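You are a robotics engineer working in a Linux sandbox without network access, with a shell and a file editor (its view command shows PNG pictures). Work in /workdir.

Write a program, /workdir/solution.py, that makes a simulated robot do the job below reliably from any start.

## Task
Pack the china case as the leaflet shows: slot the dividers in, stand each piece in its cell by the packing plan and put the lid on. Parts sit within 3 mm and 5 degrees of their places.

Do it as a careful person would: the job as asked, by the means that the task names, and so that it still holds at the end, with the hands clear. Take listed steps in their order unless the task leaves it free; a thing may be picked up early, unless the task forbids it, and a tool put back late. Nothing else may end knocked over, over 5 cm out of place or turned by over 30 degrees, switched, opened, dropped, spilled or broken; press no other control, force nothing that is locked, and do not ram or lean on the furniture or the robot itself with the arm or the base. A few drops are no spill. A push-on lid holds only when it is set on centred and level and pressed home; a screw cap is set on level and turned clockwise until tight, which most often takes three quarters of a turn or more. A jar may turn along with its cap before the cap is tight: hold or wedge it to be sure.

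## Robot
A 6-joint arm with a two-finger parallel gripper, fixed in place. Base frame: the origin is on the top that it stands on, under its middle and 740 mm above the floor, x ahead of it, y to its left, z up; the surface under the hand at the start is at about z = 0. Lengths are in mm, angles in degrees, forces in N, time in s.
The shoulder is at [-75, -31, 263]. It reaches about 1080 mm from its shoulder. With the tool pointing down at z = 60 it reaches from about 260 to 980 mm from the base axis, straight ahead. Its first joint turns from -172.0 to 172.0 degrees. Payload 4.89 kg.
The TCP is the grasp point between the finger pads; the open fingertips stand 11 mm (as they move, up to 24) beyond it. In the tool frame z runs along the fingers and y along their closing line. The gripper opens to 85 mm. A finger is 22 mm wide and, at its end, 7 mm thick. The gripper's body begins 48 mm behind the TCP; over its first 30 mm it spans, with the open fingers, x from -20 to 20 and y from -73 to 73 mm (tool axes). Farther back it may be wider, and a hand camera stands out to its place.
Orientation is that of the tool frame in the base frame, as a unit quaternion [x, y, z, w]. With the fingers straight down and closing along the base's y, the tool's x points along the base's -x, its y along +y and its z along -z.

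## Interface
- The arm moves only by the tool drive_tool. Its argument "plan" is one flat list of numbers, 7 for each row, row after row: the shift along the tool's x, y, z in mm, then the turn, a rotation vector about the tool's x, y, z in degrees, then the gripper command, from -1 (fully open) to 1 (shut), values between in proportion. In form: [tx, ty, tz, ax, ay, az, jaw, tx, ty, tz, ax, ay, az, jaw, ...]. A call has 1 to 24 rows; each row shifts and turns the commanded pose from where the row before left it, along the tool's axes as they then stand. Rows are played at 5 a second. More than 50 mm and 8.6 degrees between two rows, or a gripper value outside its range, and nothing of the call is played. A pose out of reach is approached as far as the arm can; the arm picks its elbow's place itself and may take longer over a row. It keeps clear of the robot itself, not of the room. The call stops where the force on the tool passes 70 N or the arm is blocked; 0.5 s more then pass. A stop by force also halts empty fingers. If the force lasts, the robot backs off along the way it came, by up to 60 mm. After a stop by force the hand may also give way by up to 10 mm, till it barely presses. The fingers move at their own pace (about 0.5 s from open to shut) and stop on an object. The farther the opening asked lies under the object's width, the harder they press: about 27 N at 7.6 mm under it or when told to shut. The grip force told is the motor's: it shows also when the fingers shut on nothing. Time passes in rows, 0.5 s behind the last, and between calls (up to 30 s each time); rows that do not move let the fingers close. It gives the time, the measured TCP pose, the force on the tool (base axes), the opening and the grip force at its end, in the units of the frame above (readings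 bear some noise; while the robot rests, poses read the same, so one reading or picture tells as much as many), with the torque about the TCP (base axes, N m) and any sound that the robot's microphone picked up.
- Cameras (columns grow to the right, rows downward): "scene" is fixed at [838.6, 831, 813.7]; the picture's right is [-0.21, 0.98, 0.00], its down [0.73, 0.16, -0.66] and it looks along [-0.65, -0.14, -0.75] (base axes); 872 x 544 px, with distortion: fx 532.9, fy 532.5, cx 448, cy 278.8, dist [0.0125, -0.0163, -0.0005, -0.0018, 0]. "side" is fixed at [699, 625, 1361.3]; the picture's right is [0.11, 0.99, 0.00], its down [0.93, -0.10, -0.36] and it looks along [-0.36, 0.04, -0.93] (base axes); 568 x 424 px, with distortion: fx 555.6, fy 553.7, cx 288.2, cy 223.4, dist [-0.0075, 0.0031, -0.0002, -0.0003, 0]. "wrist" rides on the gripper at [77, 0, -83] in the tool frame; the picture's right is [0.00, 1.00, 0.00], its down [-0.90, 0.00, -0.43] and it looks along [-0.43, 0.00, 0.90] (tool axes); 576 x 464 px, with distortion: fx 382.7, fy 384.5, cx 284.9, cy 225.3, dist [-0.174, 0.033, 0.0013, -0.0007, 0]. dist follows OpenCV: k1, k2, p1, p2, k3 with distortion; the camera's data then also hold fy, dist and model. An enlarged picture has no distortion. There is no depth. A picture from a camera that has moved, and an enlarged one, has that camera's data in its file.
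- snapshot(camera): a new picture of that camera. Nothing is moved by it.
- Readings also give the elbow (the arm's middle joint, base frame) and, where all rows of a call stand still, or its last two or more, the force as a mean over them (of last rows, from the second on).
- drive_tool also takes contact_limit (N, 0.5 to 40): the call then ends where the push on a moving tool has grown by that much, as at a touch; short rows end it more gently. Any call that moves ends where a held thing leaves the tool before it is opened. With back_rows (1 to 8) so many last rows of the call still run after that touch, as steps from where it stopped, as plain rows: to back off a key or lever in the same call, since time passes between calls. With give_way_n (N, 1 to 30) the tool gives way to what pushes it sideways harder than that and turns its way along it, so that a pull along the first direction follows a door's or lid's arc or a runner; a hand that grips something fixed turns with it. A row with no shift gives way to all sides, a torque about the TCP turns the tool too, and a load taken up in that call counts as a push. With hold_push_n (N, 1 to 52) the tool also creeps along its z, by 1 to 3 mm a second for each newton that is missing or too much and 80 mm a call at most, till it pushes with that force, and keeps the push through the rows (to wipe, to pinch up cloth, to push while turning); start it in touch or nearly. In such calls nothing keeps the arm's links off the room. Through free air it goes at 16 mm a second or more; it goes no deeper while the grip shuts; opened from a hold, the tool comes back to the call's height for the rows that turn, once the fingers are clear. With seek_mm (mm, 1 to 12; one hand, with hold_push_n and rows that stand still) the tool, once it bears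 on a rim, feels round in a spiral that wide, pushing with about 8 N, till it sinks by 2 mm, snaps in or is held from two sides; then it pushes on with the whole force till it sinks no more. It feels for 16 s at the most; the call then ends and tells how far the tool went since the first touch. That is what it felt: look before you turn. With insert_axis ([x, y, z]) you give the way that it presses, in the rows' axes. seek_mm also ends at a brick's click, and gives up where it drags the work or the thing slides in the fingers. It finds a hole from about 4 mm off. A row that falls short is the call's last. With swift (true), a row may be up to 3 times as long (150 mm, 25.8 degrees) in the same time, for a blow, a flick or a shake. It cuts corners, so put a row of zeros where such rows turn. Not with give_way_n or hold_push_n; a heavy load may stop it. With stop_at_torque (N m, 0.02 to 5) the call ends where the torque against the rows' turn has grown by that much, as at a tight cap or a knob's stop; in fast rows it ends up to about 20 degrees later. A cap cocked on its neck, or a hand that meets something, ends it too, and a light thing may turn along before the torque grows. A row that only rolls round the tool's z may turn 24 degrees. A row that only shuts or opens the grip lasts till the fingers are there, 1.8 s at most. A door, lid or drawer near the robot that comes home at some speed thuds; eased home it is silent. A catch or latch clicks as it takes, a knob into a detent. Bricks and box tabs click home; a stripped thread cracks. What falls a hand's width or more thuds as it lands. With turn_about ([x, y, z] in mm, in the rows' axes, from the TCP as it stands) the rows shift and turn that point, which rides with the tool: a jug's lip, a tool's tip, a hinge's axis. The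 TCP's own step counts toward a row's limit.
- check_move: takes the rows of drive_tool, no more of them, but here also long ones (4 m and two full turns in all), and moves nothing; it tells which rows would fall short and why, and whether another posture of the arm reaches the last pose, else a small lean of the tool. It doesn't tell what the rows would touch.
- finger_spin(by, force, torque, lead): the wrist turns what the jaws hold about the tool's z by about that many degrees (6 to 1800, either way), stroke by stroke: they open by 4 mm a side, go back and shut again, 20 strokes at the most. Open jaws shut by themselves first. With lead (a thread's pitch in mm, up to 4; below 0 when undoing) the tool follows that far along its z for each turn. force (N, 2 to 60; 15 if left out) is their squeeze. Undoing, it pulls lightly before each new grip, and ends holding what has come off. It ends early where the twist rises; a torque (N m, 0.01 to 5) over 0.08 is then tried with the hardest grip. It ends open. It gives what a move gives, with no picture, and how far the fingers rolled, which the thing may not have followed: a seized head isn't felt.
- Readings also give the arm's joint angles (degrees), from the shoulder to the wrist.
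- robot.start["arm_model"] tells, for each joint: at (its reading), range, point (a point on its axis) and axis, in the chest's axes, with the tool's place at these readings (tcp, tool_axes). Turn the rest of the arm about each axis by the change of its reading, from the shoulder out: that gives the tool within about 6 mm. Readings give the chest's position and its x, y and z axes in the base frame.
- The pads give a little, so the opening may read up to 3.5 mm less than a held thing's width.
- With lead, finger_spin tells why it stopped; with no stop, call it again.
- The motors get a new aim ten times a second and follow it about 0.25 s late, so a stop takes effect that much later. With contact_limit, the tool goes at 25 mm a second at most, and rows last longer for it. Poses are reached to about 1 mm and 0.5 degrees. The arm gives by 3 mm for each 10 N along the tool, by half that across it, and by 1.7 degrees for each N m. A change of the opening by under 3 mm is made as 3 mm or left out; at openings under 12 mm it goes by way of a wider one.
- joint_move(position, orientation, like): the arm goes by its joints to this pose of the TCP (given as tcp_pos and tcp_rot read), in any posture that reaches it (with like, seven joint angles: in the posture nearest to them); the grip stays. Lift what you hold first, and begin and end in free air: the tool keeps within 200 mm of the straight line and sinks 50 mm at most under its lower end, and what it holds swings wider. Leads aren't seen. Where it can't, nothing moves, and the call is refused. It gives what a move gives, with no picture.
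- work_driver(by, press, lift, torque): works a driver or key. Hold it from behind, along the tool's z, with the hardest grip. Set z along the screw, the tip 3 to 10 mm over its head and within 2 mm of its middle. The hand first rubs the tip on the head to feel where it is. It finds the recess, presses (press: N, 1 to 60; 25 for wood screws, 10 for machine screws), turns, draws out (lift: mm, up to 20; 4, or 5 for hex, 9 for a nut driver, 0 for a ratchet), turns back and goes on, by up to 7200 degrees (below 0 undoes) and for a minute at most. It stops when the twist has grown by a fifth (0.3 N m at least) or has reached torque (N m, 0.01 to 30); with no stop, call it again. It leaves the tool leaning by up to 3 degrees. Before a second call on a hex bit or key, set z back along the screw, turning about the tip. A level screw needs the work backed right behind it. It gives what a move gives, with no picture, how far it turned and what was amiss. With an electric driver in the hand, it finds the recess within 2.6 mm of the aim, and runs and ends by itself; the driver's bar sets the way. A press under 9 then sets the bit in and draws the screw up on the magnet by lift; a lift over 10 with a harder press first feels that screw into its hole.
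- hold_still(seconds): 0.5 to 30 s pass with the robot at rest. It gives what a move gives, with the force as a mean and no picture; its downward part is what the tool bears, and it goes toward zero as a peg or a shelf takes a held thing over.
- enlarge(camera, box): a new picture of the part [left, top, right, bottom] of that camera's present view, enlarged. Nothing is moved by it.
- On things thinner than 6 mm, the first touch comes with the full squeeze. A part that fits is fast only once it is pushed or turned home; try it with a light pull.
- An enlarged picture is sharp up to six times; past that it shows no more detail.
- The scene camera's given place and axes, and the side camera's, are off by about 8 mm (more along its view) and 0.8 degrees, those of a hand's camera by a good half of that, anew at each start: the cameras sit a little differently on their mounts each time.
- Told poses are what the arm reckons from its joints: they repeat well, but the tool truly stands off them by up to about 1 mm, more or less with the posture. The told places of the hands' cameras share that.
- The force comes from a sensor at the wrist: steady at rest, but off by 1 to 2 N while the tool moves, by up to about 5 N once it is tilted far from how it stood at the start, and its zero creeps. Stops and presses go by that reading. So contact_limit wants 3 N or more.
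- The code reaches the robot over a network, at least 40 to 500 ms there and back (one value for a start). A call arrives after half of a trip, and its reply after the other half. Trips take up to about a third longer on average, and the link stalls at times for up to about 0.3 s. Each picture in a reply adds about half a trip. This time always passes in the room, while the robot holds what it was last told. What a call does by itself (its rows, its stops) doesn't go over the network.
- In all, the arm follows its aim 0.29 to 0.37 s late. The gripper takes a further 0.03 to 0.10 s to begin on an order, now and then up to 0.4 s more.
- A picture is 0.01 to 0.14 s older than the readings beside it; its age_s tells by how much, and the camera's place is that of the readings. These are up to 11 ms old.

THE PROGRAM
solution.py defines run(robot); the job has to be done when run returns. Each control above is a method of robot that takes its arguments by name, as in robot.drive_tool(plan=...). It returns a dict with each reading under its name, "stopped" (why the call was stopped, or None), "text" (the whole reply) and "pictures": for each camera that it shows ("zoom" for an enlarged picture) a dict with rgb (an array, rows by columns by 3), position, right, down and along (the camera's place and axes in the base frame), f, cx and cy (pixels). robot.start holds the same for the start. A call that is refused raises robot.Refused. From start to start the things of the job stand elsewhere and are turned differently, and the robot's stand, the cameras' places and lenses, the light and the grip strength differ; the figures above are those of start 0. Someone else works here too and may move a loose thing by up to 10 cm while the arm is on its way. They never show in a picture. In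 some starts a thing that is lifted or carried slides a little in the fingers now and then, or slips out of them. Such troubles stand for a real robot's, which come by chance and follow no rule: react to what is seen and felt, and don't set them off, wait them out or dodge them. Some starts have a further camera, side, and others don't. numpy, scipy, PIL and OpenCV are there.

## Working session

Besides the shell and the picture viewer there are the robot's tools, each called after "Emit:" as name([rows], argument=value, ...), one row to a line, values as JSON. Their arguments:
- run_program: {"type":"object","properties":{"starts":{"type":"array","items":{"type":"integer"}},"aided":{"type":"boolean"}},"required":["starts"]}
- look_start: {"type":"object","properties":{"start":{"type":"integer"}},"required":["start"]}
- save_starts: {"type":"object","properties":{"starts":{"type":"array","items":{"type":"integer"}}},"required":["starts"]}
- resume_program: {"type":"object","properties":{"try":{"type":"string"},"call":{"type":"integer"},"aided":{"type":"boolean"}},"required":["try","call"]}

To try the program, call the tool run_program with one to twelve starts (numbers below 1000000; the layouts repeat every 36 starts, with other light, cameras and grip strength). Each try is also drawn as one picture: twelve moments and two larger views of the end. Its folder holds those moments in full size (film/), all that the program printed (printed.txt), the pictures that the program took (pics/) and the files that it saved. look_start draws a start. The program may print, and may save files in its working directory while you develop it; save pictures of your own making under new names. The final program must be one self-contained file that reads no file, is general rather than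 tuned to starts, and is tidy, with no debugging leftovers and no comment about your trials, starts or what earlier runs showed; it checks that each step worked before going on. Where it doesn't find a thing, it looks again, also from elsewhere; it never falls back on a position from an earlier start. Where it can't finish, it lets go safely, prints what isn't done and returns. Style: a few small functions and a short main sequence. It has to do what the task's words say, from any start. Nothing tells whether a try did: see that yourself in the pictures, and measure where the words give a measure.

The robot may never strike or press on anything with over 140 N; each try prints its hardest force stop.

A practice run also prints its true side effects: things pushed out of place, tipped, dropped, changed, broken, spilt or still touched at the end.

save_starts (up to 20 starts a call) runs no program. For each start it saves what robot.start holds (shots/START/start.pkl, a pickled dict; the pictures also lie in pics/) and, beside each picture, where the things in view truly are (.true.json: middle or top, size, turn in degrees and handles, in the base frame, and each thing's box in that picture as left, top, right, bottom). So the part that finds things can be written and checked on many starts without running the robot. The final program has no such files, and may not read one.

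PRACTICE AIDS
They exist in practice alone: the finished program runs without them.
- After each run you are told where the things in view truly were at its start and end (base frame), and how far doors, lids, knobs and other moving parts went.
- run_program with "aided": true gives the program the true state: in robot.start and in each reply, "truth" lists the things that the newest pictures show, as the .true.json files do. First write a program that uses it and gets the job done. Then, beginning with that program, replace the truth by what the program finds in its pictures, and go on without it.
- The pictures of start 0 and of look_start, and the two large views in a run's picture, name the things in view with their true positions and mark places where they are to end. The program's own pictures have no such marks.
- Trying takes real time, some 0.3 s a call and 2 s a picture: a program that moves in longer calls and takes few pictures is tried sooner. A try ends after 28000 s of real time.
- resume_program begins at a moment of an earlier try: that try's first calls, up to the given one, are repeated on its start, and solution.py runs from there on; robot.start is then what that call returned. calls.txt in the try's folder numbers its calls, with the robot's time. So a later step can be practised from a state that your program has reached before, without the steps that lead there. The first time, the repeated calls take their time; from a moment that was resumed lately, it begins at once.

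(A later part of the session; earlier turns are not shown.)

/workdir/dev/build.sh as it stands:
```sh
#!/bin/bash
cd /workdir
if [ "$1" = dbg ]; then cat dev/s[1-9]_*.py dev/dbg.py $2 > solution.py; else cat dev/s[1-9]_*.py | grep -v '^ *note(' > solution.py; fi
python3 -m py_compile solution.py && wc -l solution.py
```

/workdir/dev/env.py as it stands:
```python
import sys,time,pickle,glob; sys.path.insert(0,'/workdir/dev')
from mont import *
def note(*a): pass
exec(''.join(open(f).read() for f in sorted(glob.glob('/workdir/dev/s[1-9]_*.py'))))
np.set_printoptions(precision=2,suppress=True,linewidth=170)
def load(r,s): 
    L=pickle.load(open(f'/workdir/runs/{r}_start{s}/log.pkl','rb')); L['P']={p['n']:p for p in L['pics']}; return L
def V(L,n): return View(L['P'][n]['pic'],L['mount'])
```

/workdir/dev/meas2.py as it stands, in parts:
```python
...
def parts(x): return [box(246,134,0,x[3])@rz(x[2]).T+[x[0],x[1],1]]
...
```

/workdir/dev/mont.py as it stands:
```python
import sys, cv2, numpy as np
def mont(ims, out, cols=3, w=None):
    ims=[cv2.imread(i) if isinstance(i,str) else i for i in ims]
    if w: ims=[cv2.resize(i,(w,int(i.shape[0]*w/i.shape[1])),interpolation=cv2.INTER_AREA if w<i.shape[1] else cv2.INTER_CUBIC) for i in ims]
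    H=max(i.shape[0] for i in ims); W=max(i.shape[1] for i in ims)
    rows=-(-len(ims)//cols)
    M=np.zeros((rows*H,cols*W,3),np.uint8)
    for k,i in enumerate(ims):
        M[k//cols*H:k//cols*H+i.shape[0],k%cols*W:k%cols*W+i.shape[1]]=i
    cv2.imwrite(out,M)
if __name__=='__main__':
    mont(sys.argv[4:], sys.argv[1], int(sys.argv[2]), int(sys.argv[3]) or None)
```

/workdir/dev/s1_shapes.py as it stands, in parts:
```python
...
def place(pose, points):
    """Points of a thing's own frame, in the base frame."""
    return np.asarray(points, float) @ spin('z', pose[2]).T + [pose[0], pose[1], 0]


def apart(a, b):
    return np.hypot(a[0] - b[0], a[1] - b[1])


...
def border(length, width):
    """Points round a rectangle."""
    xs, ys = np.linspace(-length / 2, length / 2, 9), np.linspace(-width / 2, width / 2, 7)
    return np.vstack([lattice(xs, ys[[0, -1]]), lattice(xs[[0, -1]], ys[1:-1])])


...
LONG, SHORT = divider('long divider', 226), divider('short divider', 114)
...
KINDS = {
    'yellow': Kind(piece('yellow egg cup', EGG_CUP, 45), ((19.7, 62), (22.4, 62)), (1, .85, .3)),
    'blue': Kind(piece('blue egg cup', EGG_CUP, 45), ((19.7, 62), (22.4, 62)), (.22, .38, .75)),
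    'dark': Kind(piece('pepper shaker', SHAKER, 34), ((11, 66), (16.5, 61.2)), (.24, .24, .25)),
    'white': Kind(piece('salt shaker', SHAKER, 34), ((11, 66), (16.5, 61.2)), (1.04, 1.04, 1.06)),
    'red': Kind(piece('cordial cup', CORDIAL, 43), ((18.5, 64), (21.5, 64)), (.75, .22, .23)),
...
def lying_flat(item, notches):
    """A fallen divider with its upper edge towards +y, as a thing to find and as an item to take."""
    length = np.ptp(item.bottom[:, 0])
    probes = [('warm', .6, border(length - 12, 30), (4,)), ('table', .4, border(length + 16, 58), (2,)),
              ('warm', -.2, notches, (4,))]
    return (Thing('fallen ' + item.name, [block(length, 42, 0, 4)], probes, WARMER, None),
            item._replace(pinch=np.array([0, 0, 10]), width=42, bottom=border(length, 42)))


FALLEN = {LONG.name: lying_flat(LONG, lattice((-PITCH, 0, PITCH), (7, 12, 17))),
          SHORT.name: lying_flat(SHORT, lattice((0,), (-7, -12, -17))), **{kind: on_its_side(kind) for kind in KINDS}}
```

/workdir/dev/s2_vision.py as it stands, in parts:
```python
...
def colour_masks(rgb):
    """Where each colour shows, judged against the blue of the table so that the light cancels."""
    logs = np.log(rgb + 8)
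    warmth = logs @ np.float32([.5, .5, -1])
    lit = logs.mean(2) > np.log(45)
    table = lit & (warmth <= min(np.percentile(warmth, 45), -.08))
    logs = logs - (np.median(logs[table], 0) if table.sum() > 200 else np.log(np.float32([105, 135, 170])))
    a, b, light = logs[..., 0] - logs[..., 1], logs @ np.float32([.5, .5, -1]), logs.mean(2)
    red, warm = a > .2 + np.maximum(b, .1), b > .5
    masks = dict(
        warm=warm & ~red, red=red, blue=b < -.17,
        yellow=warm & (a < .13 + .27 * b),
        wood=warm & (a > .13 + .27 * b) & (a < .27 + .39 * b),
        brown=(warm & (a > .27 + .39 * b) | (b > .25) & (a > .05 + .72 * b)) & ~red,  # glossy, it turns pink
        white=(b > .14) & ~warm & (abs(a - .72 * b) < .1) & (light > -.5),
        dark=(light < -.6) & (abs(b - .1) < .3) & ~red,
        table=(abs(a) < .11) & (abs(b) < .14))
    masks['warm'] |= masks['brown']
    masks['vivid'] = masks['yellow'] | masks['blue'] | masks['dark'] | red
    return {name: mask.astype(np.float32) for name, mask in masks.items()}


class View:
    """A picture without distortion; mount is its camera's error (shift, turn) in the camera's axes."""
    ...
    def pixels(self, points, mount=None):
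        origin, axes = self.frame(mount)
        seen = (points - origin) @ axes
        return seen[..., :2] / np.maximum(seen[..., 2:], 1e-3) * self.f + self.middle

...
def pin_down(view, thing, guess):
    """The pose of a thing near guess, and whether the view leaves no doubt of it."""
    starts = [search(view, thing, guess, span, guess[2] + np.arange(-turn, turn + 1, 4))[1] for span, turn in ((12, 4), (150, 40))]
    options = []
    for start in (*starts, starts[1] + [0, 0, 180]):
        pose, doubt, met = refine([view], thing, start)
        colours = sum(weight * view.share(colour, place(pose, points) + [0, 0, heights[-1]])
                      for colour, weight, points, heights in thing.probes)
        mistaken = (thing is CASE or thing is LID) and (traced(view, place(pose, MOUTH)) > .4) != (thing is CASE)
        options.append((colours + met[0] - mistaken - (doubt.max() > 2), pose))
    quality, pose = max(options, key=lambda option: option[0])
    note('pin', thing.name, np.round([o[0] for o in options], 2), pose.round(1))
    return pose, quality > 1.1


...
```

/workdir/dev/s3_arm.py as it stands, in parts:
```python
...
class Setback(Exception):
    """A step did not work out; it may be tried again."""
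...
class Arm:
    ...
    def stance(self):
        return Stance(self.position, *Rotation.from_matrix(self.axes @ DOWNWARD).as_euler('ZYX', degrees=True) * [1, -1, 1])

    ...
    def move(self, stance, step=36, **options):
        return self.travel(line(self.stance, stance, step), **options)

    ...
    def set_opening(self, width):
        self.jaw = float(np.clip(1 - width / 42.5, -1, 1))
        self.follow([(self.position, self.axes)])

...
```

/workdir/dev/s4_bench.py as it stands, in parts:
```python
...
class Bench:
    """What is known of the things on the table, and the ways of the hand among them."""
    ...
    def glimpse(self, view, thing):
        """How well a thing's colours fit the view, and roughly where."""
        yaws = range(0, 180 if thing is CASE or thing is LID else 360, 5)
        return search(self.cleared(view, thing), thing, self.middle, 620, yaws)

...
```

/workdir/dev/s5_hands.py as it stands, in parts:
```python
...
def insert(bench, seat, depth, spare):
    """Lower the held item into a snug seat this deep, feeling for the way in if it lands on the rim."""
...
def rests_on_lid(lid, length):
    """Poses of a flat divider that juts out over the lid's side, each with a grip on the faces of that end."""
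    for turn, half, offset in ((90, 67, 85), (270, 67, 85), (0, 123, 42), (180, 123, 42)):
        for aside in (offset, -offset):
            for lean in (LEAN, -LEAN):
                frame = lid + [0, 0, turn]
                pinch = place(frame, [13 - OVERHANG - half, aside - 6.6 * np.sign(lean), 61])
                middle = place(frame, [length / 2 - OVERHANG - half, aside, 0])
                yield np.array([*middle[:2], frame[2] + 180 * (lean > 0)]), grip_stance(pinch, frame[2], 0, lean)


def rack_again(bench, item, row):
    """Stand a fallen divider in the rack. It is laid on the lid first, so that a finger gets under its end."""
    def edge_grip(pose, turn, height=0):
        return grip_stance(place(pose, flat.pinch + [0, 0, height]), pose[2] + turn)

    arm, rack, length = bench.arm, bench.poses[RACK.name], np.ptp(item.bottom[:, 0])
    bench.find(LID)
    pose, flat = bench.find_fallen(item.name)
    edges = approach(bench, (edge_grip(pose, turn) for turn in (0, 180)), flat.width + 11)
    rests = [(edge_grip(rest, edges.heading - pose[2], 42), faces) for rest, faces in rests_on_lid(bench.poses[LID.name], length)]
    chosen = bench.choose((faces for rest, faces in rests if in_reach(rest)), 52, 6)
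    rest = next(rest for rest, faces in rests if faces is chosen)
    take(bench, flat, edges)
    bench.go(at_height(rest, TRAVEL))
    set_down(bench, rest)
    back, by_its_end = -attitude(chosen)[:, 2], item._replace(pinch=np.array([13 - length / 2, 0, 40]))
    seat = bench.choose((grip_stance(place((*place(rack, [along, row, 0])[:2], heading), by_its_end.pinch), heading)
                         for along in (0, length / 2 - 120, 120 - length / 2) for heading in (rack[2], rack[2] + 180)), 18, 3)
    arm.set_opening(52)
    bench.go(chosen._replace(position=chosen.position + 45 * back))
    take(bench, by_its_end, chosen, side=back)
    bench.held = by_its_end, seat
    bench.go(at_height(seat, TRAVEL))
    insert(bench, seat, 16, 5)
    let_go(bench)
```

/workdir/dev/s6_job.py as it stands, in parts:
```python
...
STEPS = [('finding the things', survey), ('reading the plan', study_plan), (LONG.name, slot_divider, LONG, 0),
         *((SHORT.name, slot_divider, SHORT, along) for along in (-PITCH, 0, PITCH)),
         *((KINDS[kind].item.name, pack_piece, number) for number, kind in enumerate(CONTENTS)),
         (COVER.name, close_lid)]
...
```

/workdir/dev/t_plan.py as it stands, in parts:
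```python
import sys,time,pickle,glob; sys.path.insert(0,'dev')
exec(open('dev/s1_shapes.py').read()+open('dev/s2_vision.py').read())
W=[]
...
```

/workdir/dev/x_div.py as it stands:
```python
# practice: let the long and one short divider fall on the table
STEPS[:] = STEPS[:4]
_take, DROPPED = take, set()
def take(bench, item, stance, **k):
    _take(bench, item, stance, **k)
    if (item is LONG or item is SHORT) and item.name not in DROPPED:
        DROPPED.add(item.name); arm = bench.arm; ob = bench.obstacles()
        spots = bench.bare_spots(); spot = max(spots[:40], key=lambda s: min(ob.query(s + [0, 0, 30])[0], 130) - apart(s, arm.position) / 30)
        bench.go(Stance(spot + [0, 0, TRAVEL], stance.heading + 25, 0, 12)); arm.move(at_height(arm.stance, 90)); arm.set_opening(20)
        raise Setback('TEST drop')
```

View /workdir/v/a.png

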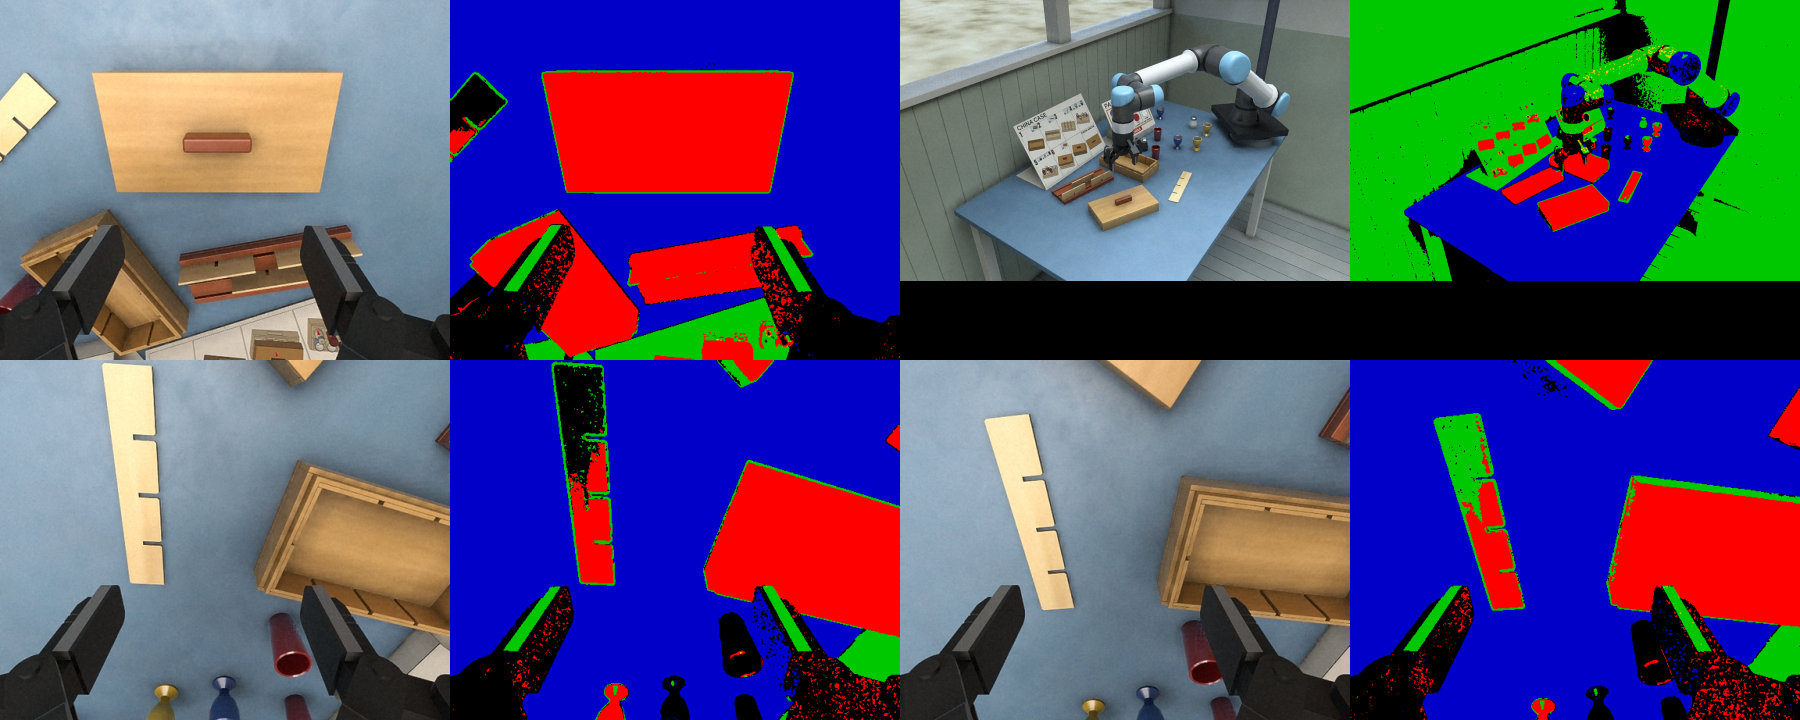

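```bash
cd /workdir; python3 - <<'E'
p='dev/s2_vision.py'; s=open(p).read()
s=s.replace("warm=warm & ~red, red=red, blue=b < -.17,","warm=warm & ~red, cream=(b > .28) & (light > -.3) & ~red, red=red, blue=b < -.17,")
open(p,'w').write(s)
p='dev/s1_shapes.py'; s=open(p).read()
s=s.replace("""    probes = [('warm', .6, border(length - 12, 30), (4,)), ('table', .4, border(length + 16, 58), (2,)),
              ('warm', -.2, notches, (4,))]""","""    probes = [('cream', .6, border(length - 12, 30), (4,)), ('cream', -.6, border(length + 16, 58), (2,)),
              ('cream', -.2, notches, (4,)), ('table', .4, border(length + 16, 58), (2,))]""")
open(p,'w').write(s)
E
cat > /tmp/t.py <<'E'
exec(open('/workdir/dev/env.py').read())
def bench_of(L):
    sc=[p for p in L['pics'] if p['camera']=='scene'][0]['pic']
    class R: start=dict(pictures=dict(scene=sc))
    b=Bench(R); b.poses={k:v for k,v in L['poses'].items() if 'fallen' not in k}; return b
for s,true,lo,hi in ((22,(498,350),55,135),(1,(292,251),55,135),(2,(330,-445),55,75)):
    L=load('016',s); b=bench_of(L); out=[]
    for n,p in L['P'].items():
        if lo<n<hi:
            v=View(p['pic'],L['mount'] if p['camera']=='wrist' else np.zeros(6)); r=[]
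            for name in (LONG.name,SHORT.name):
                th=FALLEN[name][0]; sc,pose=b.glimpse(v,th); q=[]
                note=lambda *a: q.append(a[2].max())
                if p['camera']=='wrist' and sc>.3: pose,sure=pin_down(v,th,pose)
                r.append('%.2f/%s@%.0f'%(sc,q[0] if q else '',apart(pose,true)))
            out.append('%d%s %s'%(n,p['camera'][:2],' '.join(r)))
    print(s,' | '.join(out))
E
python3 /tmp/t.py
```

```text
22 59wr 0.72/1.96@1 0.64/1.66@56 | 62wr 0.56/1.47@2 0.52/1.43@57 | 65wr 0.40/-0.6@564 0.40/-0.6@501 | 68wr 0.46/0.65@129 0.55/1.59@55 | 70sc 0.67/@16 0.57/@46 | 72wr 0.61/1.84@1 0.62/1.63@57 | 74wr 0.71/1.93@1 0.63/1.63@56 | 75si 0.55/@398 0.58/@461 | 77wr 0.26/@361 0.28/@441 | 79wr 0.35/-0.66@602 0.38/-0.61@658 | 90wr 0.40/-0.6@704 0.40/-0.6@604 | 93wr 0.53/1.52@2 0.50/1.42@56 | 96wr 0.40/-0.6@556 0.40/-0.6@501 | 99wr 0.46/0.64@129 0.53/1.54@55 | 101sc 0.67/@16 0.57/@46 | 103wr 0.64/1.84@1 0.63/1.62@57 | 105wr 0.49/0.13@75 0.61/1.59@57 | 106si 0.55/@398 0.56/@461 | 108wr 0.26/@361 0.29/@441 | 111wr 0.40/-0.6@580 0.42/1.0@495 | 113wr 0.26/@361 0.29/@441 | 115wr 0.41/-0.58@210 0.41/-0.56@154 | 117wr 0.49/0.82@131 0.51/0.97@99 | 119wr 0.40/-0.6@382 0.40/-0.6@210 | 129wr 0.40/-0.6@575 0.40/-0.6@523 | 132wr 0.56/1.54@2 0.55/1.52@57
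1 56wr 0.73/1.95@0 0.63/1.68@56 | 60wr 0.48/-0.52@738 0.51/-0.43@775 | 63wr 0.42/0.5@484 0.50/-0.46@78 | 66wr 0.48/-0.42@501 0.46/-0.4@501 | 68sc 0.57/@30 0.72/@595 | 70wr 0.49/-0.51@747 0.51/-0.42@774 | 80wr 0.50/0.63@678 0.56/-0.28@531 | 83wr 0.49/-0.41@549 0.51/-0.42@779 | 86wr 0.42/0.51@484 0.50/-0.4@544 | 89wr 0.48/-0.4@510 0.46/-0.38@502 | 91sc 0.57/@30 0.72/@595 | 93wr 0.48/-0.49@745 0.51/-0.36@781 | 101wr 0.50/-0.38@824 0.56/0.83@627 | 104wr 0.53/0.69@673 0.71/1.02@749 | 107wr 0.48/0.61@139 0.53/0.81@97 | 110wr 0.61/1.5@1 0.53/0.84@99 | 112sc 0.57/@30 0.71/@595 | 114wr 0.46/0.6@705 0.47/0.51@589 | 115si 0.65/@11 0.60/@749 | 117wr 0.35/-0.61@563 0.40/-0.6@573 | 120wr 0.55/0.76@705 0.74/1.18@760 | 122wr 0.44/-0.51@617 0.53/0.79@761 | 124wr 0.55/0.71@718 0.66/0.04@748 | 126wr 0.43/0.34@625 0.51/0.71@764 | 128wr 0.66/1.84@2 0.59/1.52@56 | 130wr 0.73/1.94@0 0.62/1.65@56
2 58wr 0.53/0.68@315 0.55/-0.29@272 | 61wr 0.40/-0.6@650 0.40/-0.6@657 | 64wr 0.40/-0.6@589 0.40/-0.6@712 | 66sc 0.73/@8 0.65/@522 | 68wr 0.76/1.92@0 0.63/1.62@56
```

```bash
cd /workdir; python3 - <<'E'
p='dev/s1_shapes.py'; s=open(p).read()
s=s.replace("""    probes = [('cream', .6, border(length - 12, 30), (4,)), ('cream', -.6, border(length + 16, 58), (2,)),
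              ('cream', -.2, notches, (4,)), ('table', .4, border(length + 16, 58), (2,))]""","""    face, around = border(length - 12, 30), border(length + 16, 58)
    probes = [('cream', .7, face, (4,)), ('cream', -.6, around, (2,)), ('cream', -.2, notches, (4,)),
              ('table', -.3, face, (4,)), ('table', .3, around, (2,))]""")
open(p,'w').write(s)
E
python3 /tmp/t.py | tr '|' '\n' | awk '{split($2,a,"[/@]"); split($3,b,"[/@]"); if (a[1]>.4 || b[1]>.4 || NF>3) printf "%s |",$0}'
```

```text
22 59wr 0.69/1.95@1 0.63/1.66@56  | 62wr 0.47/1.47@2 0.54/1.46@57  | 68wr 0.34/1.41@2 0.47/1.59@55  | 70sc 0.68/@16 0.59/@46  | 72wr 0.60/1.85@1 0.62/1.65@57  | 74wr 0.68/1.93@1 0.63/1.64@56  | 93wr 0.44/1.51@2 0.51/1.45@56  | 99wr 0.34/1.36@2 0.44/1.54@55  | 101sc 0.68/@16 0.59/@46  | 103wr 0.64/1.85@1 0.63/1.63@57  | 105wr 0.43/1.53@1 0.61/1.6@57  | 111wr 0.29/@530 0.43/1.03@495  | 132wr 0.49/1.55@2 0.56/1.56@57 |1 56wr 0.72/1.95@0 0.63/1.69@56  | 60wr 0.27/@447 0.45/-0.43@451  | 68sc 0.57/@30 0.66/@595  | 70wr 0.26/@521 0.42/0.51@513  | 80wr 0.35/0.53@620 0.50/0.75@676  | 83wr 0.30/@454 0.44/0.59@453  | 91sc 0.57/@30 0.66/@595  | 93wr 0.26/@527 0.43/0.58@516  | 101wr 0.34/0.49@619 0.50/-0.51@674  | 104wr 0.42/0.54@662 0.68/1.01@749  | 107wr 0.35/0.8@235 0.42/1.45@714  | 110wr 0.59/1.49@1 0.42/1.28@58  | 112sc 0.57/@30 0.65/@595  | 114wr 0.35/0.49@700 0.42/-0.57@682  | 115si 0.66/@11 0.57/@41  | 120wr 0.42/0.61@692 0.69/1.15@760  | 122wr 0.31/0.55@817 0.45/0.72@761  | 124wr 0.38/0.54@683 0.58/0.91@748  | 126wr 0.31/0.42@711 0.43/0.63@764  | 128wr 0.67/1.84@2 0.60/1.54@56  | 130wr 0.70/1.93@0 0.61/1.65@56 |2 58wr 0.40/1.48@2 0.56/1.52@57  | 66sc 0.71/@8 0.61/@54  | 68wr 0.73/1.89@0 0.63/1.63@56 |
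```

```bash
cd /workdir; cat >> /tmp/t.py <<'E'
L=load('016',1); b=bench_of(L); ims=[]
for n in (68,104,107,120):
    p=L['P'][n]; v=View(p['pic'],L['mount'] if p['camera']=='wrist' else np.zeros(6)); th=FALLEN[SHORT.name][0]; sc,pose=b.glimpse(v,th)
    if p['camera']=='wrist': pose,_=pin_down(v,th,pose)
    im=p['pic']['rgb'][...,::-1].copy(); im[v.masks['cream']>0]//=2
    cv2.polylines(im,[cv2.convexHull(v.pixels(place(pose,th.parts[0])).astype(np.int32))],True,(0,0,255),2); ims.append(im)
mont(ims,'/workdir/v/a.png',2,600)
E
python3 /tmp/t.py >/dev/null
```

```text
(no output)
```

View /workdir/v/a.png

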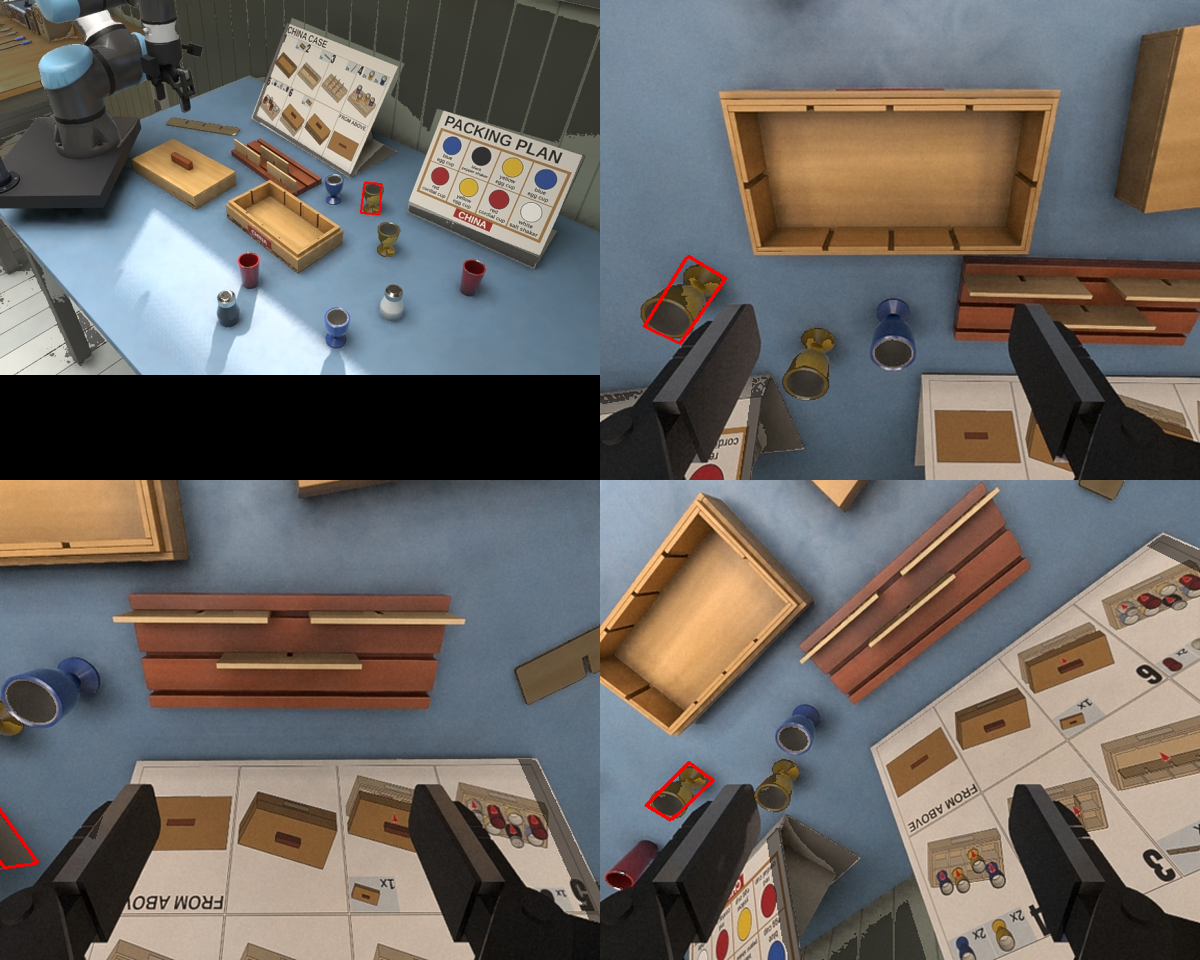

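```bash
cd /workdir; python3 - <<'E'
p='dev/s5_hands.py'; s=open(p).read()
s=s.replace("aside - 6.6 * np.sign(lean), 61]","aside - 3 * np.sign(lean), 61]").replace("np.array([13 - length / 2, 0, 40])","np.array([13 - length / 2, 0, 45])").replace("insert(bench, seat, 16, 5)","insert(bench, seat, 16, 6)")
open(p,'w').write(s)
p='dev/s2_vision.py'; s=open(p).read()
s=s.replace("return pose, quality > 1.1","return pose, quality > (1.25 if thing.bulk is None else 1.1)")
open(p,'w').write(s)
E
sed -i 's/STEPS\[:4\]/STEPS[:6]/' dev/x_div.py
cat > dev/x_piece.py <<'E'
# practice: let each piece fall over where it stands
STEPS[:] = STEPS[:2] + [STEPS[i] for i in (6, 8, 10, 11, 12)]
_take, DROPPED = take, {}
def take(bench, item, stance, **k):
    if not any(item is x.item for x in KINDS.values()) or k or DROPPED.get(len(bench.packed)): return _take(bench, item, stance, **k)
    DROPPED[len(bench.packed)] = 1; arm = bench.arm
    _take(bench, item, stance, lift=30)
    t = -1 if stance.tilt > -15 else 1
    arm.move(stance._replace(position=stance.position + [0, 0, 25], tilt=stance.tilt + 25 * t, lean=30 * (-1) ** len(DROPPED))); arm.set_opening(75)
    bench.loose = [s for s in bench.loose if KINDS[s.kind].item is not item]
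    raise Setback('TEST drop')
_claim = Bench.claim_piece
def claim(self, kind):
    if DROPPED.get(len(self.packed)) == 1:
        DROPPED[len(self.packed)] = 2; return None
    return _claim(self, kind)
Bench.claim_piece = claim
E
sed -i '/bench.loose = \[s for/d' dev/x_piece.py
dev/build.sh dbg dev/x_piece.py
```

```text
1289 solution.py
```

Emit:
run_program(starts=[1,0,22], aided=true)

```text
start 1: the program ran to its end; ended at 580 s after 360 calls; force stops 0; side effects: none; picture: runs/017_start1/film.png
truly, at the start (base frame, mm): china case middle [542.0, -221.0, 25.0], turned -48.0 degrees; long divider middle [542.0, 48.0, 26.0], turned -50.0 degrees; short divider middle [441.0, 60.0, 26.0], turned -50.0 degrees; short divider middle [535.0, -52.0, 26.0], turned -50.0 degrees; short divider middle [515.0, 26.0, 26.0], turned -50.0 degrees; egg cup middle [663.0, -111.0, 31.0], turned -85.0 degrees; egg cup middle [642.0, -519.0, 31.0], turned -30.0 degrees; egg cup middle [766.0, -291.0, 31.0], turned 85.0 degrees; egg cup middle [752.0, -150.0, 31.0], turned -65.0 degrees; cordial cup middle [479.0, -379.0, 32.0], turned -37.0 degrees; cordial cup middle [913.0, -406.0, 32.0], turned -143.0 degrees; salt shaker middle [750.0, -460.0, 33.0], turned 139.0 degrees; pepper shaker middle [445.0, -469.0, 33.0], turned -177.0 degrees; china case lid middle [284.0, -14.0, 33.0], turned -41.0 degrees
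truly, at the end (base frame, mm): china case middle [542.0, -221.0, 25.0], turned -48.0 degrees; long divider middle [542.0, 48.0, 26.0], turned -50.0 degrees; short divider middle [441.0, 60.0, 26.0], turned -50.0 degrees; short divider middle [535.0, -52.0, 26.0], turned -50.0 degrees; short divider middle [515.0, 26.0, 26.0], turned -50.0 degrees; egg cup middle [619.0, -265.0, 39.0], turned -137.0 degrees; egg cup middle [642.0, -519.0, 31.0], turned -30.0 degrees; egg cup middle [502.0, -218.0, 39.0], turned 55.0 degrees; egg cup middle [752.0, -150.0, 31.0], turned -65.0 degrees; cordial cup middle [479.0, -379.0, 32.0], turned -37.0 degrees; cordial cup middle [913.0, -406.0, 32.0], turned -143.0 degrees; salt shaker middle [652.0, -405.0, 33.0], turned 110.0 degrees; pepper shaker middle [543.0, -182.0, 41.0], turned 155.0 degrees; china case lid middle [284.0, -14.0, 33.0], turned -41.0 degrees; divider rack middle [515.0, 26.0, 9.0], turned -50.0 degrees
Stopped, as the arm was stopped on its way, or lost its load. Not done: salt shaker, cordial cup.

start 0: the program ran to its end; ended at 463 s after 316 calls; force stops 0; side effects: none; picture: runs/017_start0/film.png
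truly, at the start (base frame, mm): china case middle [216.0, 609.0, 25.0], turned 21.0 degrees; long divider middle [-112.0, 492.0, 26.0], turned 47.0 degrees; short divider middle [-110.0, 391.0, 26.0], turned 47.0 degrees; short divider middle [-11.0, 499.0, 26.0], turned 47.0 degrees; short divider middle [-86.0, 469.0, 26.0], turned 47.0 degrees; egg cup middle [431.0, 762.0, 31.0], turned -52.0 degrees; egg cup middle [463.0, 902.0, 31.0], turned -154.0 degrees; egg cup middle [390.0, 708.0, 31.0], turned 134.0 degrees; egg cup middle [311.0, 931.0, 31.0], turned -59.0 degrees; cordial cup middle [354.0, 818.0, 32.0], turned -110.0 degrees; cordial cup middle [529.0, 834.0, 32.0], turned -7.0 degrees; salt shaker middle [65.0, 776.0, 33.0], turned -26.0 degrees; pepper shaker middle [176.0, 841.0, 33.0], turned 147.0 degrees; china case lid middle [93.0, 326.0, 33.0], turned 53.0 degrees; divider rack middle [-86.0, 469.0, 9.0], turned 47.0 degrees; leaflet middle [-183.0, 749.0, 133.0], turned 45.0 degrees
truly, at the end (base frame, mm): china case middle [216.0, 609.0, 25.0], turned 21.0 degrees; long divider middle [-112.0, 492.0, 26.0], turned 47.0 degrees; short divider middle [-110.0, 391.0, 26.0], turned 47.0 degrees; short divider middle [-11.0, 499.0, 26.0], turned 47.0 degrees; short divider middle [-86.0, 469.0, 26.0], turned 47.0 degrees; egg cup middle [487.0, 688.0, 20.0], turned -116.0 degrees; egg cup middle [129.0, 606.0, 39.0], turned -68.0 degrees; egg cup middle [232.0, 646.0, 39.0], turned -168.0 degrees; egg cup middle [311.0, 931.0, 31.0], turned -59.0 degrees; cordial cup middle [354.0, 818.0, 32.0], turned -110.0 degrees; cordial cup middle [530.0, 834.0, 32.0], turned -7.0 degrees; salt shaker middle [65.0, 776.0, 33.0], turned -26.0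 degrees; pepper shaker middle [142.0, 852.0, 33.0], turned 154.0 degrees; china case lid middle [93.0, 326.0, 33.0], turned 53.0 degrees; divider rack middle [-86.0, 469.0, 9.0], turned 47.0 degrees
Stopped, as the arm was stopped on its way, or lost its load. Not done: pepper shaker, salt shaker, cordial cup.

start 22: the program ran to its end; ended at 94 s after 73 calls; force stops 0; side effects: none; picture: runs/017_start22/film.png
truly, at the start (base frame, mm): china case middle [691.0, 165.0, 25.0], turned -46.0 degrees; long divider middle [929.0, 245.0, 26.0], turned -148.0 degrees; short divider middle [955.0, 343.0, 26.0], turned -148.0 degrees; short divider middle [830.0, 267.0, 26.0], turned -148.0 degrees; short divider middle [911.0, 275.0, 26.0], turned -148.0 degrees; egg cup middle [420.0, 38.0, 31.0], turned -50.0 degrees; egg cup middle [423.0, -299.0, 31.0], turned -105.0 degrees; egg cup middle [229.0, -64.0, 31.0], turned -80.0 degrees; egg cup middle [330.0, 68.0, 31.0], turned 75.0 degrees; cordial cup middle [499.0, -59.0, 32.0], turned -91.0 degrees; cordial cup middle [552.0, 112.0, 32.0], turned 47.0 degrees; salt shaker middle [272.0, -158.0, 33.0], turned -37.0 degrees; pepper shaker middle [589.0, 24.0, 33.0], turned -45.0 degrees; china case lid middle [768.0, 462.0, 33.0], turned -161.0 degrees
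truly, at the end (base frame, mm): china case middle [691.0, 165.0, 25.0], turned -46.0 degrees; long divider middle [929.0, 245.0, 26.0], turned -148.0 degrees; short divider middle [955.0, 343.0, 26.0], turned -148.0 degrees; short divider middle [830.0, 267.0, 26.0], turned -148.0 degrees; short divider middle [911.0, 275.0, 26.0], turned -148.0 degrees; egg cup middle [420.0, 38.0, 31.0], turned -50.0 degrees; egg cup middle [423.0, -299.0, 31.0], turned -105.0 degrees; egg cup middle [275.0, -75.0, 20.0], turned -116.0 degrees; egg cup middle [330.0, 68.0, 31.0], turned 75.0 degrees; cordial cup middle [499.0, -59.0, 32.0], turned -91.0 degrees; cordial cup middle [552.0, 112.0, 32.0], turned 47.0 degrees; salt shaker middle [273.0, -162.0, 33.0], turned -38.0 degrees; pepper shaker middle [589.0, 24.0, 33.0], turned -45.0 degrees; china case lid middle [768.0, 462.0, 33.0], turned -161.0 degrees
Stopped, as the arm was stopped on its way, or lost its load. Not done: yellow egg cup, blue egg cup, pepper shaker, salt shaker, cordial cup.
```

```bash
cd /workdir; for s in 1 0 22; do echo == $s; grep "^# \(guess\|pin fal\|SETB\|gripped\|placed\|approach\|WARN\|sits\|slid\)" runs/017_start$s/log.txt | cut -c1-100 | head -48; done
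```

```text
== 1
# sits [-6.6  4.8] yellow 0.1 0.11
# approach [ 766. -292.   69.] [38.  0.  0.]
# gripped yellow egg cup
# SETBACK TEST drop
# sits [-5.6  5.3] yellow 0.11 0.09
# guess fallen yellow egg cup 0.58 [ 745. -186.  245.]
# pin fallen yellow egg cup [ 0.17 -0.21 -0.26] [ 752.7 -180.2  229.3]
# guess fallen yellow egg cup 0.49 [ 919. -402.    0.]
# pin fallen yellow egg cup [-0.28 -0.25  0.8 ] [ 921.8 -409.4  136. ]
# guess fallen yellow egg cup 0.49 [ 751. -144.   70.]
# pin fallen yellow egg cup [-0.33 -0.31 -0.22] [ 757.9 -149.3  311.8]
# guess fallen yellow egg cup 0.48 [ 673. -108.   30.]
# pin fallen yellow egg cup [ 0.6   0.71 -0.22] [ 662.4 -134.1   75.8]
# pin fallen yellow egg cup [ 0.68 -0.41  0.75] [ 684.9 -104.2  215. ]
# guess fallen yellow egg cup 0.47 [ 667. -120.  150.]
# pin fallen yellow egg cup [0.62 0.78 0.72] [ 766.2 -145.9  181.7]
# pin fallen yellow egg cup [-0.35 -0.29 -0.36] [ 742.6 -135.9  164.3]
# guess fallen yellow egg cup 0.76 [193. 390. 230.]
# pin fallen yellow egg cup [0.37 0.39 0.39] [122.4 354.  409. ]
# pin fallen yellow egg cup [-0.08 -0.79 -0.79] [133.9 330.8 400.3]
# guess fallen yellow egg cup 0.3 [487. 132. 135.]
# guess fallen yellow egg cup 0.3 [487. 132. 135.]
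# guess fallen yellow egg cup 0.53 [217. 444. 125.]
# pin fallen yellow egg cup [-0.68 -0.79 -0.79] [195.7 456.5 125.9]
# pin fallen yellow egg cup [ 0.35 -0.79 -0.79] [187.  450.1 140.5]
# SETBACK the arm was stopped on its way, or lost its load
# sits [-6.6  8.3] yellow 0.12 0.09
# approach [ 768. -331.   69.] [38.  0.  0.]
# gripped yellow egg cup
# slid yellow egg cup [ 0.3 -0.  -0.3 -0.2] 0.91 0
# placed -0.5
# sits [-0.3  1. ] yellow 0.94 0.95
# sits [ 2.6 -2.7] blue 0.23 0.24
# approach [ 663. -111.   69.] [38.  0.  0.]
# gripped blue egg cup
# SETBACK TEST drop
# sits [ 1.5 -1.8] blue 0.2 0.34
# guess fallen blue egg cup 0.43 [ 925. -378.   60.]
# pin fallen blue egg cup [-0.59  0.75  0.6 ] [ 921.3 -411.7  120.5]
# pin fallen blue egg cup [0.54 0.8  0.73] [ 927.4 -405.9  165.5]
# guess fallen blue egg cup 0.48 [ 757. -144.   30.]
# pin fallen blue egg cup [-0.45  0.63  0.57] [ 751.4 -172.7   59.2]
# pin fallen blue egg cup [0.63 0.62 0.7 ] [ 774.7 -150.6  190.9]
# guess fallen blue egg cup 0.49 [ 751. -144.   60.]
# pin fallen blue egg cup [-0.34  0.66 -0.25] [ 755.1 -164.    88. ]
# guess fallen blue egg cup 0.47 [ 481. -390.  120.]
# pin fallen blue egg cup [0.73 0.77 0.71] [ 453.7 -477.5  125.7]
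# pin fallen blue egg cup [0.57 0.62 0.69] [ 378.4 -327.7  307.2]
== 0
# SETBACK the arm was stopped on its way, or lost its load
# sits [ 4.2 -7.8] yellow 0.15 0.06
# approach [392. 709.  69.] [-73.   0.   0.]
# gripped yellow egg cup
# SETBACK TEST drop
# sits [ 4.7 -8.1] yellow 0.15 0.06
# guess fallen yellow egg cup 0.49 [464. 909. 160.]
# pin fallen yellow egg cup [-0.31  0.74 -0.4 ] [347.2 819.5  96.8]
# pin fallen yellow egg cup [-0.4   0.73  0.68] [321.8 943.9  89.2]
# guess fallen yellow egg cup 0.48 [530. 837. 135.]
# pin fallen yellow egg cup [-0.43  0.54  0.75] [436.9 782.3 276.5]
# pin fallen yellow egg cup [-0.32 -0.17 -0.39] [437.  765.2 326.1]
# guess fallen yellow egg cup 0.5 [440. 765.  30.]
# pin fallen yellow egg cup [-0.43  0.86  0.78] [534.9 843.4  67.3]
# pin fallen yellow egg cup [0.64 0.73 0.7 ] [445.6 946.7 116.3]
# guess fallen yellow egg cup 0.48 [428. 771.  90.]
# pin fallen yellow egg cup [0.69 0.68 0.6 ] [446.1 767.7  59. ]
# guess fallen yellow egg cup 0.45 [488. 945.  60.]
# pin fallen yellow egg cup [ 0.74 -0.28 -0.37] [480.3 931.1  53.4]
# guess fallen yellow egg cup 0.5 [188. 849.  30.]
# pin fallen yellow egg cup [-0.37 -0.4  -0.51] [169.  856.5 -12.3]
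# guess fallen yellow egg cup 0.41 [ 68. 771. 265.]
# pin fallen yellow egg cup [ 0.61  0.53 -0.42] [ 53.5 787.6 263.7]
# guess fallen yellow egg cup 0.35 [ 62. 111.  95.]
# SETBACK the arm was stopped on its way, or lost its load
# sits [ 3.  -8.4] yellow 0.12 0.07
# approach [354. 722.  69.] [-73.   0.   0.]
# gripped yellow egg cup
# slid yellow egg cup [ 0.2  0.  -0.4  0.6] 0.82 0
# placed -0.1
# sits [-0.2  0.7] yellow 0.92 0.88
# sits [-5.7  6.8] blue 0.24 0.28
# approach [433. 762.  69.] [-73.   0.   0.]
# gripped blue egg cup
# SETBACK TEST drop
# sits [-5.9  6.7] blue 0.21 0.34
# guess fallen blue egg cup 0.53 [458. 909.   0.]
# pin fallen blue egg cup [0.45 0.79 0.82] [351.1 825.6 146.7]
# pin fallen blue egg cup [-0.35 -0.35 -0.42] [375.8 825.5 160. ]
# guess fallen blue egg cup 0.49 [458. 903. 135.]
# pin fallen blue egg cup [ 0.49 -0.3   0.63] [360.5 836.3 273.4]
# pin fallen blue egg cup [-0.38  0.76  0.78] [321.  937.4 461.6]
# guess fallen blue egg cup 0.5 [362. 825.  60.]
# pin fallen blue egg cup [0.66 0.82 0.53] [472.7 913.9  89.1]
# pin fallen blue egg cup [0.37 0.74 0.74] [320.6 943.9  91.5]
# guess fallen blue egg cup 0.48 [452. 807.  90.]
# pin fallen blue egg cup [0.55 0.83 0.72] [478.1 909.7  68.7]
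# pin fallen blue egg cup [ 0.8  -0.29  0.62] [464.6 913.7  60. ]
== 22
# sits [-6.4 -1.7] yellow 0.1 0.11
# approach [229. -64.  67.] [  8. -30.   0.]
# gripped yellow egg cup
# SETBACK TEST drop
# SETBACK the arm was stopped on its way, or lost its load
# SETBACK the arm was stopped on its way, or lost its load
# SETBACK the arm was stopped on its way, or lost its load
# SETBACK the arm was stopped on its way, or lost its load
# SETBACK the arm was stopped on its way, or lost its load
# SETBACK the arm was stopped on its way, or lost its load
```

```bash
cd /workdir; for s in 0 22 1; do echo == $s; grep -B3 "SETBACK the arm was" runs/017_start$s/log.txt | grep -v '^--' | sed 's/  */ /g' | cut -c1-170 | head -17; done
```

```text
== 0
28 t37 r1 [174.7 715.8 200.2] h-69.5 F [-0.1, -0.2, 0.6] T [0.03, -0.01, -0.01] o 85.1 
# go [12 12 12 12]
29 t40 r12 [101.6 337.6 219.2] h-36.7 F [0.2, -0.1, 0.1] T [0.0, 0.03, 0.01] o 85.1 out of reach, approached as far as the arm can: row 12 (row 12: the arm would meet the
# SETBACK the arm was stopped on its way, or lost its load
# guess fallen yellow egg cup 0.35 [ 62. 111. 95.]
# go [12 12 12 12]
122 t170 r5 [-24.3 405. 329.2] h-118.2 F [0.6, -0.2, -0.1] T [0.03, 0.09, 0.0] o 85.1 out of reach, approached as far as the arm can: row 2 (row 2: the arm would meet the
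# SETBACK the arm was stopped on its way, or lost its load
# guess fallen blue egg cup 0.35 [-268. 333. 70.]
# go [12 12 12 12]
225 t329 r5 [-27.9 403.3 329.6] h-117.6 F [0.4, -0.5, 0.4] T [0.06, 0.08, 0.0] o 85.1 out of reach, approached as far as the arm can: row 2 (row 2: the arm would meet the
# SETBACK the arm was stopped on its way, or lost its load
# pin fallen pepper shaker [-0.09 0.11 0.17] [ 81.8 83.6 353.7]
# go [12 12 12 12]
296 t444 r6 [174.1 217.5 169. ] h-123.0 F [0.2, -0.4, -0.1] T [0.05, 0.05, 0.0] o 85.1 out of reach, approached as far as the arm can: row 3 (row 3: the arm would meet th
# SETBACK the arm was stopped on its way, or lost its load
299 t447 r1 [174.5 217.3 170. ] h-123.0 F [0.0, -0.1, 0.4] T [0.03, 0.01, 0.0] o 85.1 
== 22
53 t77 r1 [234.7 -62.8 169.7] h10.8 F [0.1, 0.2, 0.5] T [-0.03, 0.03, 0.0] o 85.2 
# go [12 12 12 12]
54 t79 r5 [234.6 -63.5 241.5] h8.4 F [0.0, 0.4, 0.3] T [-0.05, -0.01, 0.02] o 85.2 out of reach, approached as far as the arm can: row 4 (row 4: the arm would meet the ro
# SETBACK the arm was stopped on its way, or lost its load
56 t80 r1 [234.5 -63.6 241.4] h8.4 F [-0.4, 0.4, 0.4] T [-0.05, -0.06, 0.01] o 85.2 
# go [12 12 12 12]
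57 t81 r2 [234.2 -63.5 242.4] h8.3 F [0.0, -0.3, 0.8] T [0.03, -0.01, 0.01] o 85.2 out of reach, approached as far as the arm can: row 1 (row 1: the arm would meet the ro
# SETBACK the arm was stopped on its way, or lost its load
59 t83 r1 [234.3 -63.5 242.5] h8.3 F [-0.2, -0.1, 0.7] T [0.02, -0.02, 0.02] o 85.2 
# go [12 12 12 12]
60 t84 r2 [234.3 -63.5 242.5] h8.3 F [0.1, -0.1, 0.7] T [0.02, 0.01, 0.01] o 85.2 out of reach, approached as far as the arm can: row 1 (row 1: the arm would meet the rob
# SETBACK the arm was stopped on its way, or lost its load
62 t85 r1 [234.3 -63.5 242.5] h8.3 F [0.0, -0.2, 0.7] T [0.01, -0.01, 0.01] o 85.2 
# go [12 12 12 12]
63 t86 r2 [234.3 -63.5 242.5] h8.3 F [0.0, -0.2, 0.8] T [0.03, -0.01, 0.0] o 85.2 out of reach, approached as far as the arm can: row 1 (row 1: the arm would meet the rob
# SETBACK the arm was stopped on its way, or lost its load
65 t88 r1 [234.3 -63.5 242.5] h8.3 F [-0.1, -0.3, 0.9] T [0.03, -0.02, 0.01] o 85.2 
== 1
# pin fallen yellow egg cup [ 0.35 -0.79 -0.79] [187. 450.1 140.5]
# go [12 12 12 12]
98 t156 r22 [301.4 7.6 265.2] h143.5 F [-0.1, 0.0, -0.2] T [-0.02, -0.01, -0.03] o 85.3 out of reach, approached as far as the arm can: row 14 (row 14: joint 6 at its end
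# SETBACK the arm was stopped on its way, or lost its load
# pin fallen salt shaker [-1. 0.1 -0.06] [ 51.3 280.1 297.8]
# go [12 12 12 12]
340 t559 r6 [172.3 215.4 169.6] h-172.3 F [0.7, 0.1, -0.5] T [-0.01, 0.1, -0.01] o 84.7 out of reach, approached as far as the arm can: row 2 (row 2: the arm would meet t
# SETBACK the arm was stopped on its way, or lost its load
343 t562 r1 [172.6 215.3 170.7] h-172.4 F [0.5, -0.3, -0.4] T [0.04, 0.06, 0.0] o 84.7 
# go [12 12 12 12]
344 t563 r4 [172.6 215.3 172.7] h-172.4 F [0.4, -0.3, -0.5] T [0.04, 0.05, -0.01] o 84.7 out of reach, approached as far as the arm can: row 1 (row 1: the arm would meet 
# SETBACK the arm was stopped on its way, or lost its load
346 t565 r1 [172.6 215.3 172.7] h-172.4 F [0.6, -0.2, -0.7] T [0.03, 0.09, -0.01] o 84.7 
# go [12 12 12 12]
347 t566 r3 [172.6 215.3 172.7] h-172.4 F [0.4, -0.2, -0.9] T [0.03, 0.05, -0.03] o 84.7 out of reach, approached as far as the arm can: row 1 (row 1: the arm would meet 
# SETBACK the arm was stopped on its way, or lost its load
349 t568 r1 [172.6 215.2 172.7] h-172.4 F [0.7, -0.2, -0.7] T [0.02, 0.1, -0.02] o 84.7 
```

```bash
cd /workdir; grep -h "would meet\|at its end" runs/017_start*/log.txt | sed 's/.*(row/(row/' | cut -c1-230 | sort | uniq -c | sort -rn | head -5; ls runs/014_start1; head -c 900 runs/014_start1/printed.txt; grep -l "would meet" runs/*/log.txt; python3 - <<'E'
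import pickle
s=pickle.load(open('/workdir/shots/1/start.pkl','rb')); print(s['arm_model'])
E
```

```text
      5 (row 1: the arm would meet the robot's body; short by 28.0 mm and 0.0 degrees) 
      4 (row 1: the arm would meet the robot's body; short by 36.0 mm and 0.0 degrees) 
      4 (row 1: the arm would meet the robot's body; short by 19.0 mm and 4.0 degrees) 
      2 (row 1: the arm would meet the robot's body; short by 32.0 mm and 0.0 degrees) 
      1 (row 4: the arm would meet the robot's body; short by 17.0 mm and 4.0 degrees) 
calls.txt
film
film.png
pics
printed.txt
solution.py
True [-76.1, 33.8, 0.0, 83.0, 155.1, 116.0, -151.1]
every row is in reach
every row is in reach
-45 150 -159 1021:ok 1025:ok 1029:ok 1032:ok 1035:ok 1037:ok
-45 165 -170 1036:ok 1040:ok 1044:ok 1047:ok 1050:ok 1052:ok
-45 172 -175 1041:ok 1045:ok 1049:ok 1052:ok 1055:ok 1057:ok
-45 178 -179 1044:X 1048:X 1052:X 1055:X 1058:X 1060:X
-45 -175 176 1046:X 1050:X 1054:X 1057:X 1060:X 1062:X
-45 -168 171 1046:X 1050:X 1054:X 1057:X 1060:X 1062:X
-45 -150 158 1042:X 1046:X 1050:X 1052:X 1055:X 1057:X
-60 150 -165 1024:ok 1028:ok 1032:ok 1035:ok 1038:ok 1040:ok
-60 165 -173 1041:ok 1045:ok 1050:ok 1053:ok 1056:ok 1058:ok
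-60 172 -177 1047:ok 1051:ok 1055:ok 1058:ok 1061:ok 1063:ok
-60 178 -179 1050:X 1055:X 1059:X 1062:X 1065:X 1067:X
-60 -175 177 1053:X 1057:X 1061:X 1064:X 1067:X 1069:X
-60 -168 174 1054:X 1058:X 1062:X 1065:X 1068:X 1070:X
-60 -150 164 1049:X 1052:X 1056:X 1059:X 1062:X 1064:runs/012_start0/log.txt
runs/013_start0/log.txt
runs/017_start0/log.txt
runs/017_start1/log.txt
runs/017_start22/log.txt
{'at': [-84.05, -2.1, 0.0, 106.33, 104.26, 89.97, -84.01], 'range': [[-170.0, 170.0], [-95.0, 112.0], [0.0, 0.0], [2.0, 164.0], [-66.0, 273.0], [-170.0, 170.0], [-175.0, 175.0]], 'point': [[60.0, 0.0, 0.0], [197.3, 14.3, 0.0], [197.3, 14.3, 0.0], [65.3, 16.2, 424.7], [104.7, -361.7, 328.4], [231.1, -348.5, 328.4], [241.5, -448.0, 228.4]], 'axis': [[0.0, 0.0, 1.0], [0.9946, 0.1037, 0.0], [0.0, 0.0, 0.0], [0.9946, 0.1037, 0.0], [-0.9946, -0.1037, 0.0], [-0.1037, 0.9946, -0.0005], [0.0006, -0.0004, -1.0]], 'slides': [False, False, False, False, False, False, False], 'tcp': [241.6, -448.1, 86.4], 'tool_axes': [[-1.0, 0.0008, -0.0006], [0.0008, 1.0, -0.0004], [0.0006, -0.0004, -1.0]]}
```

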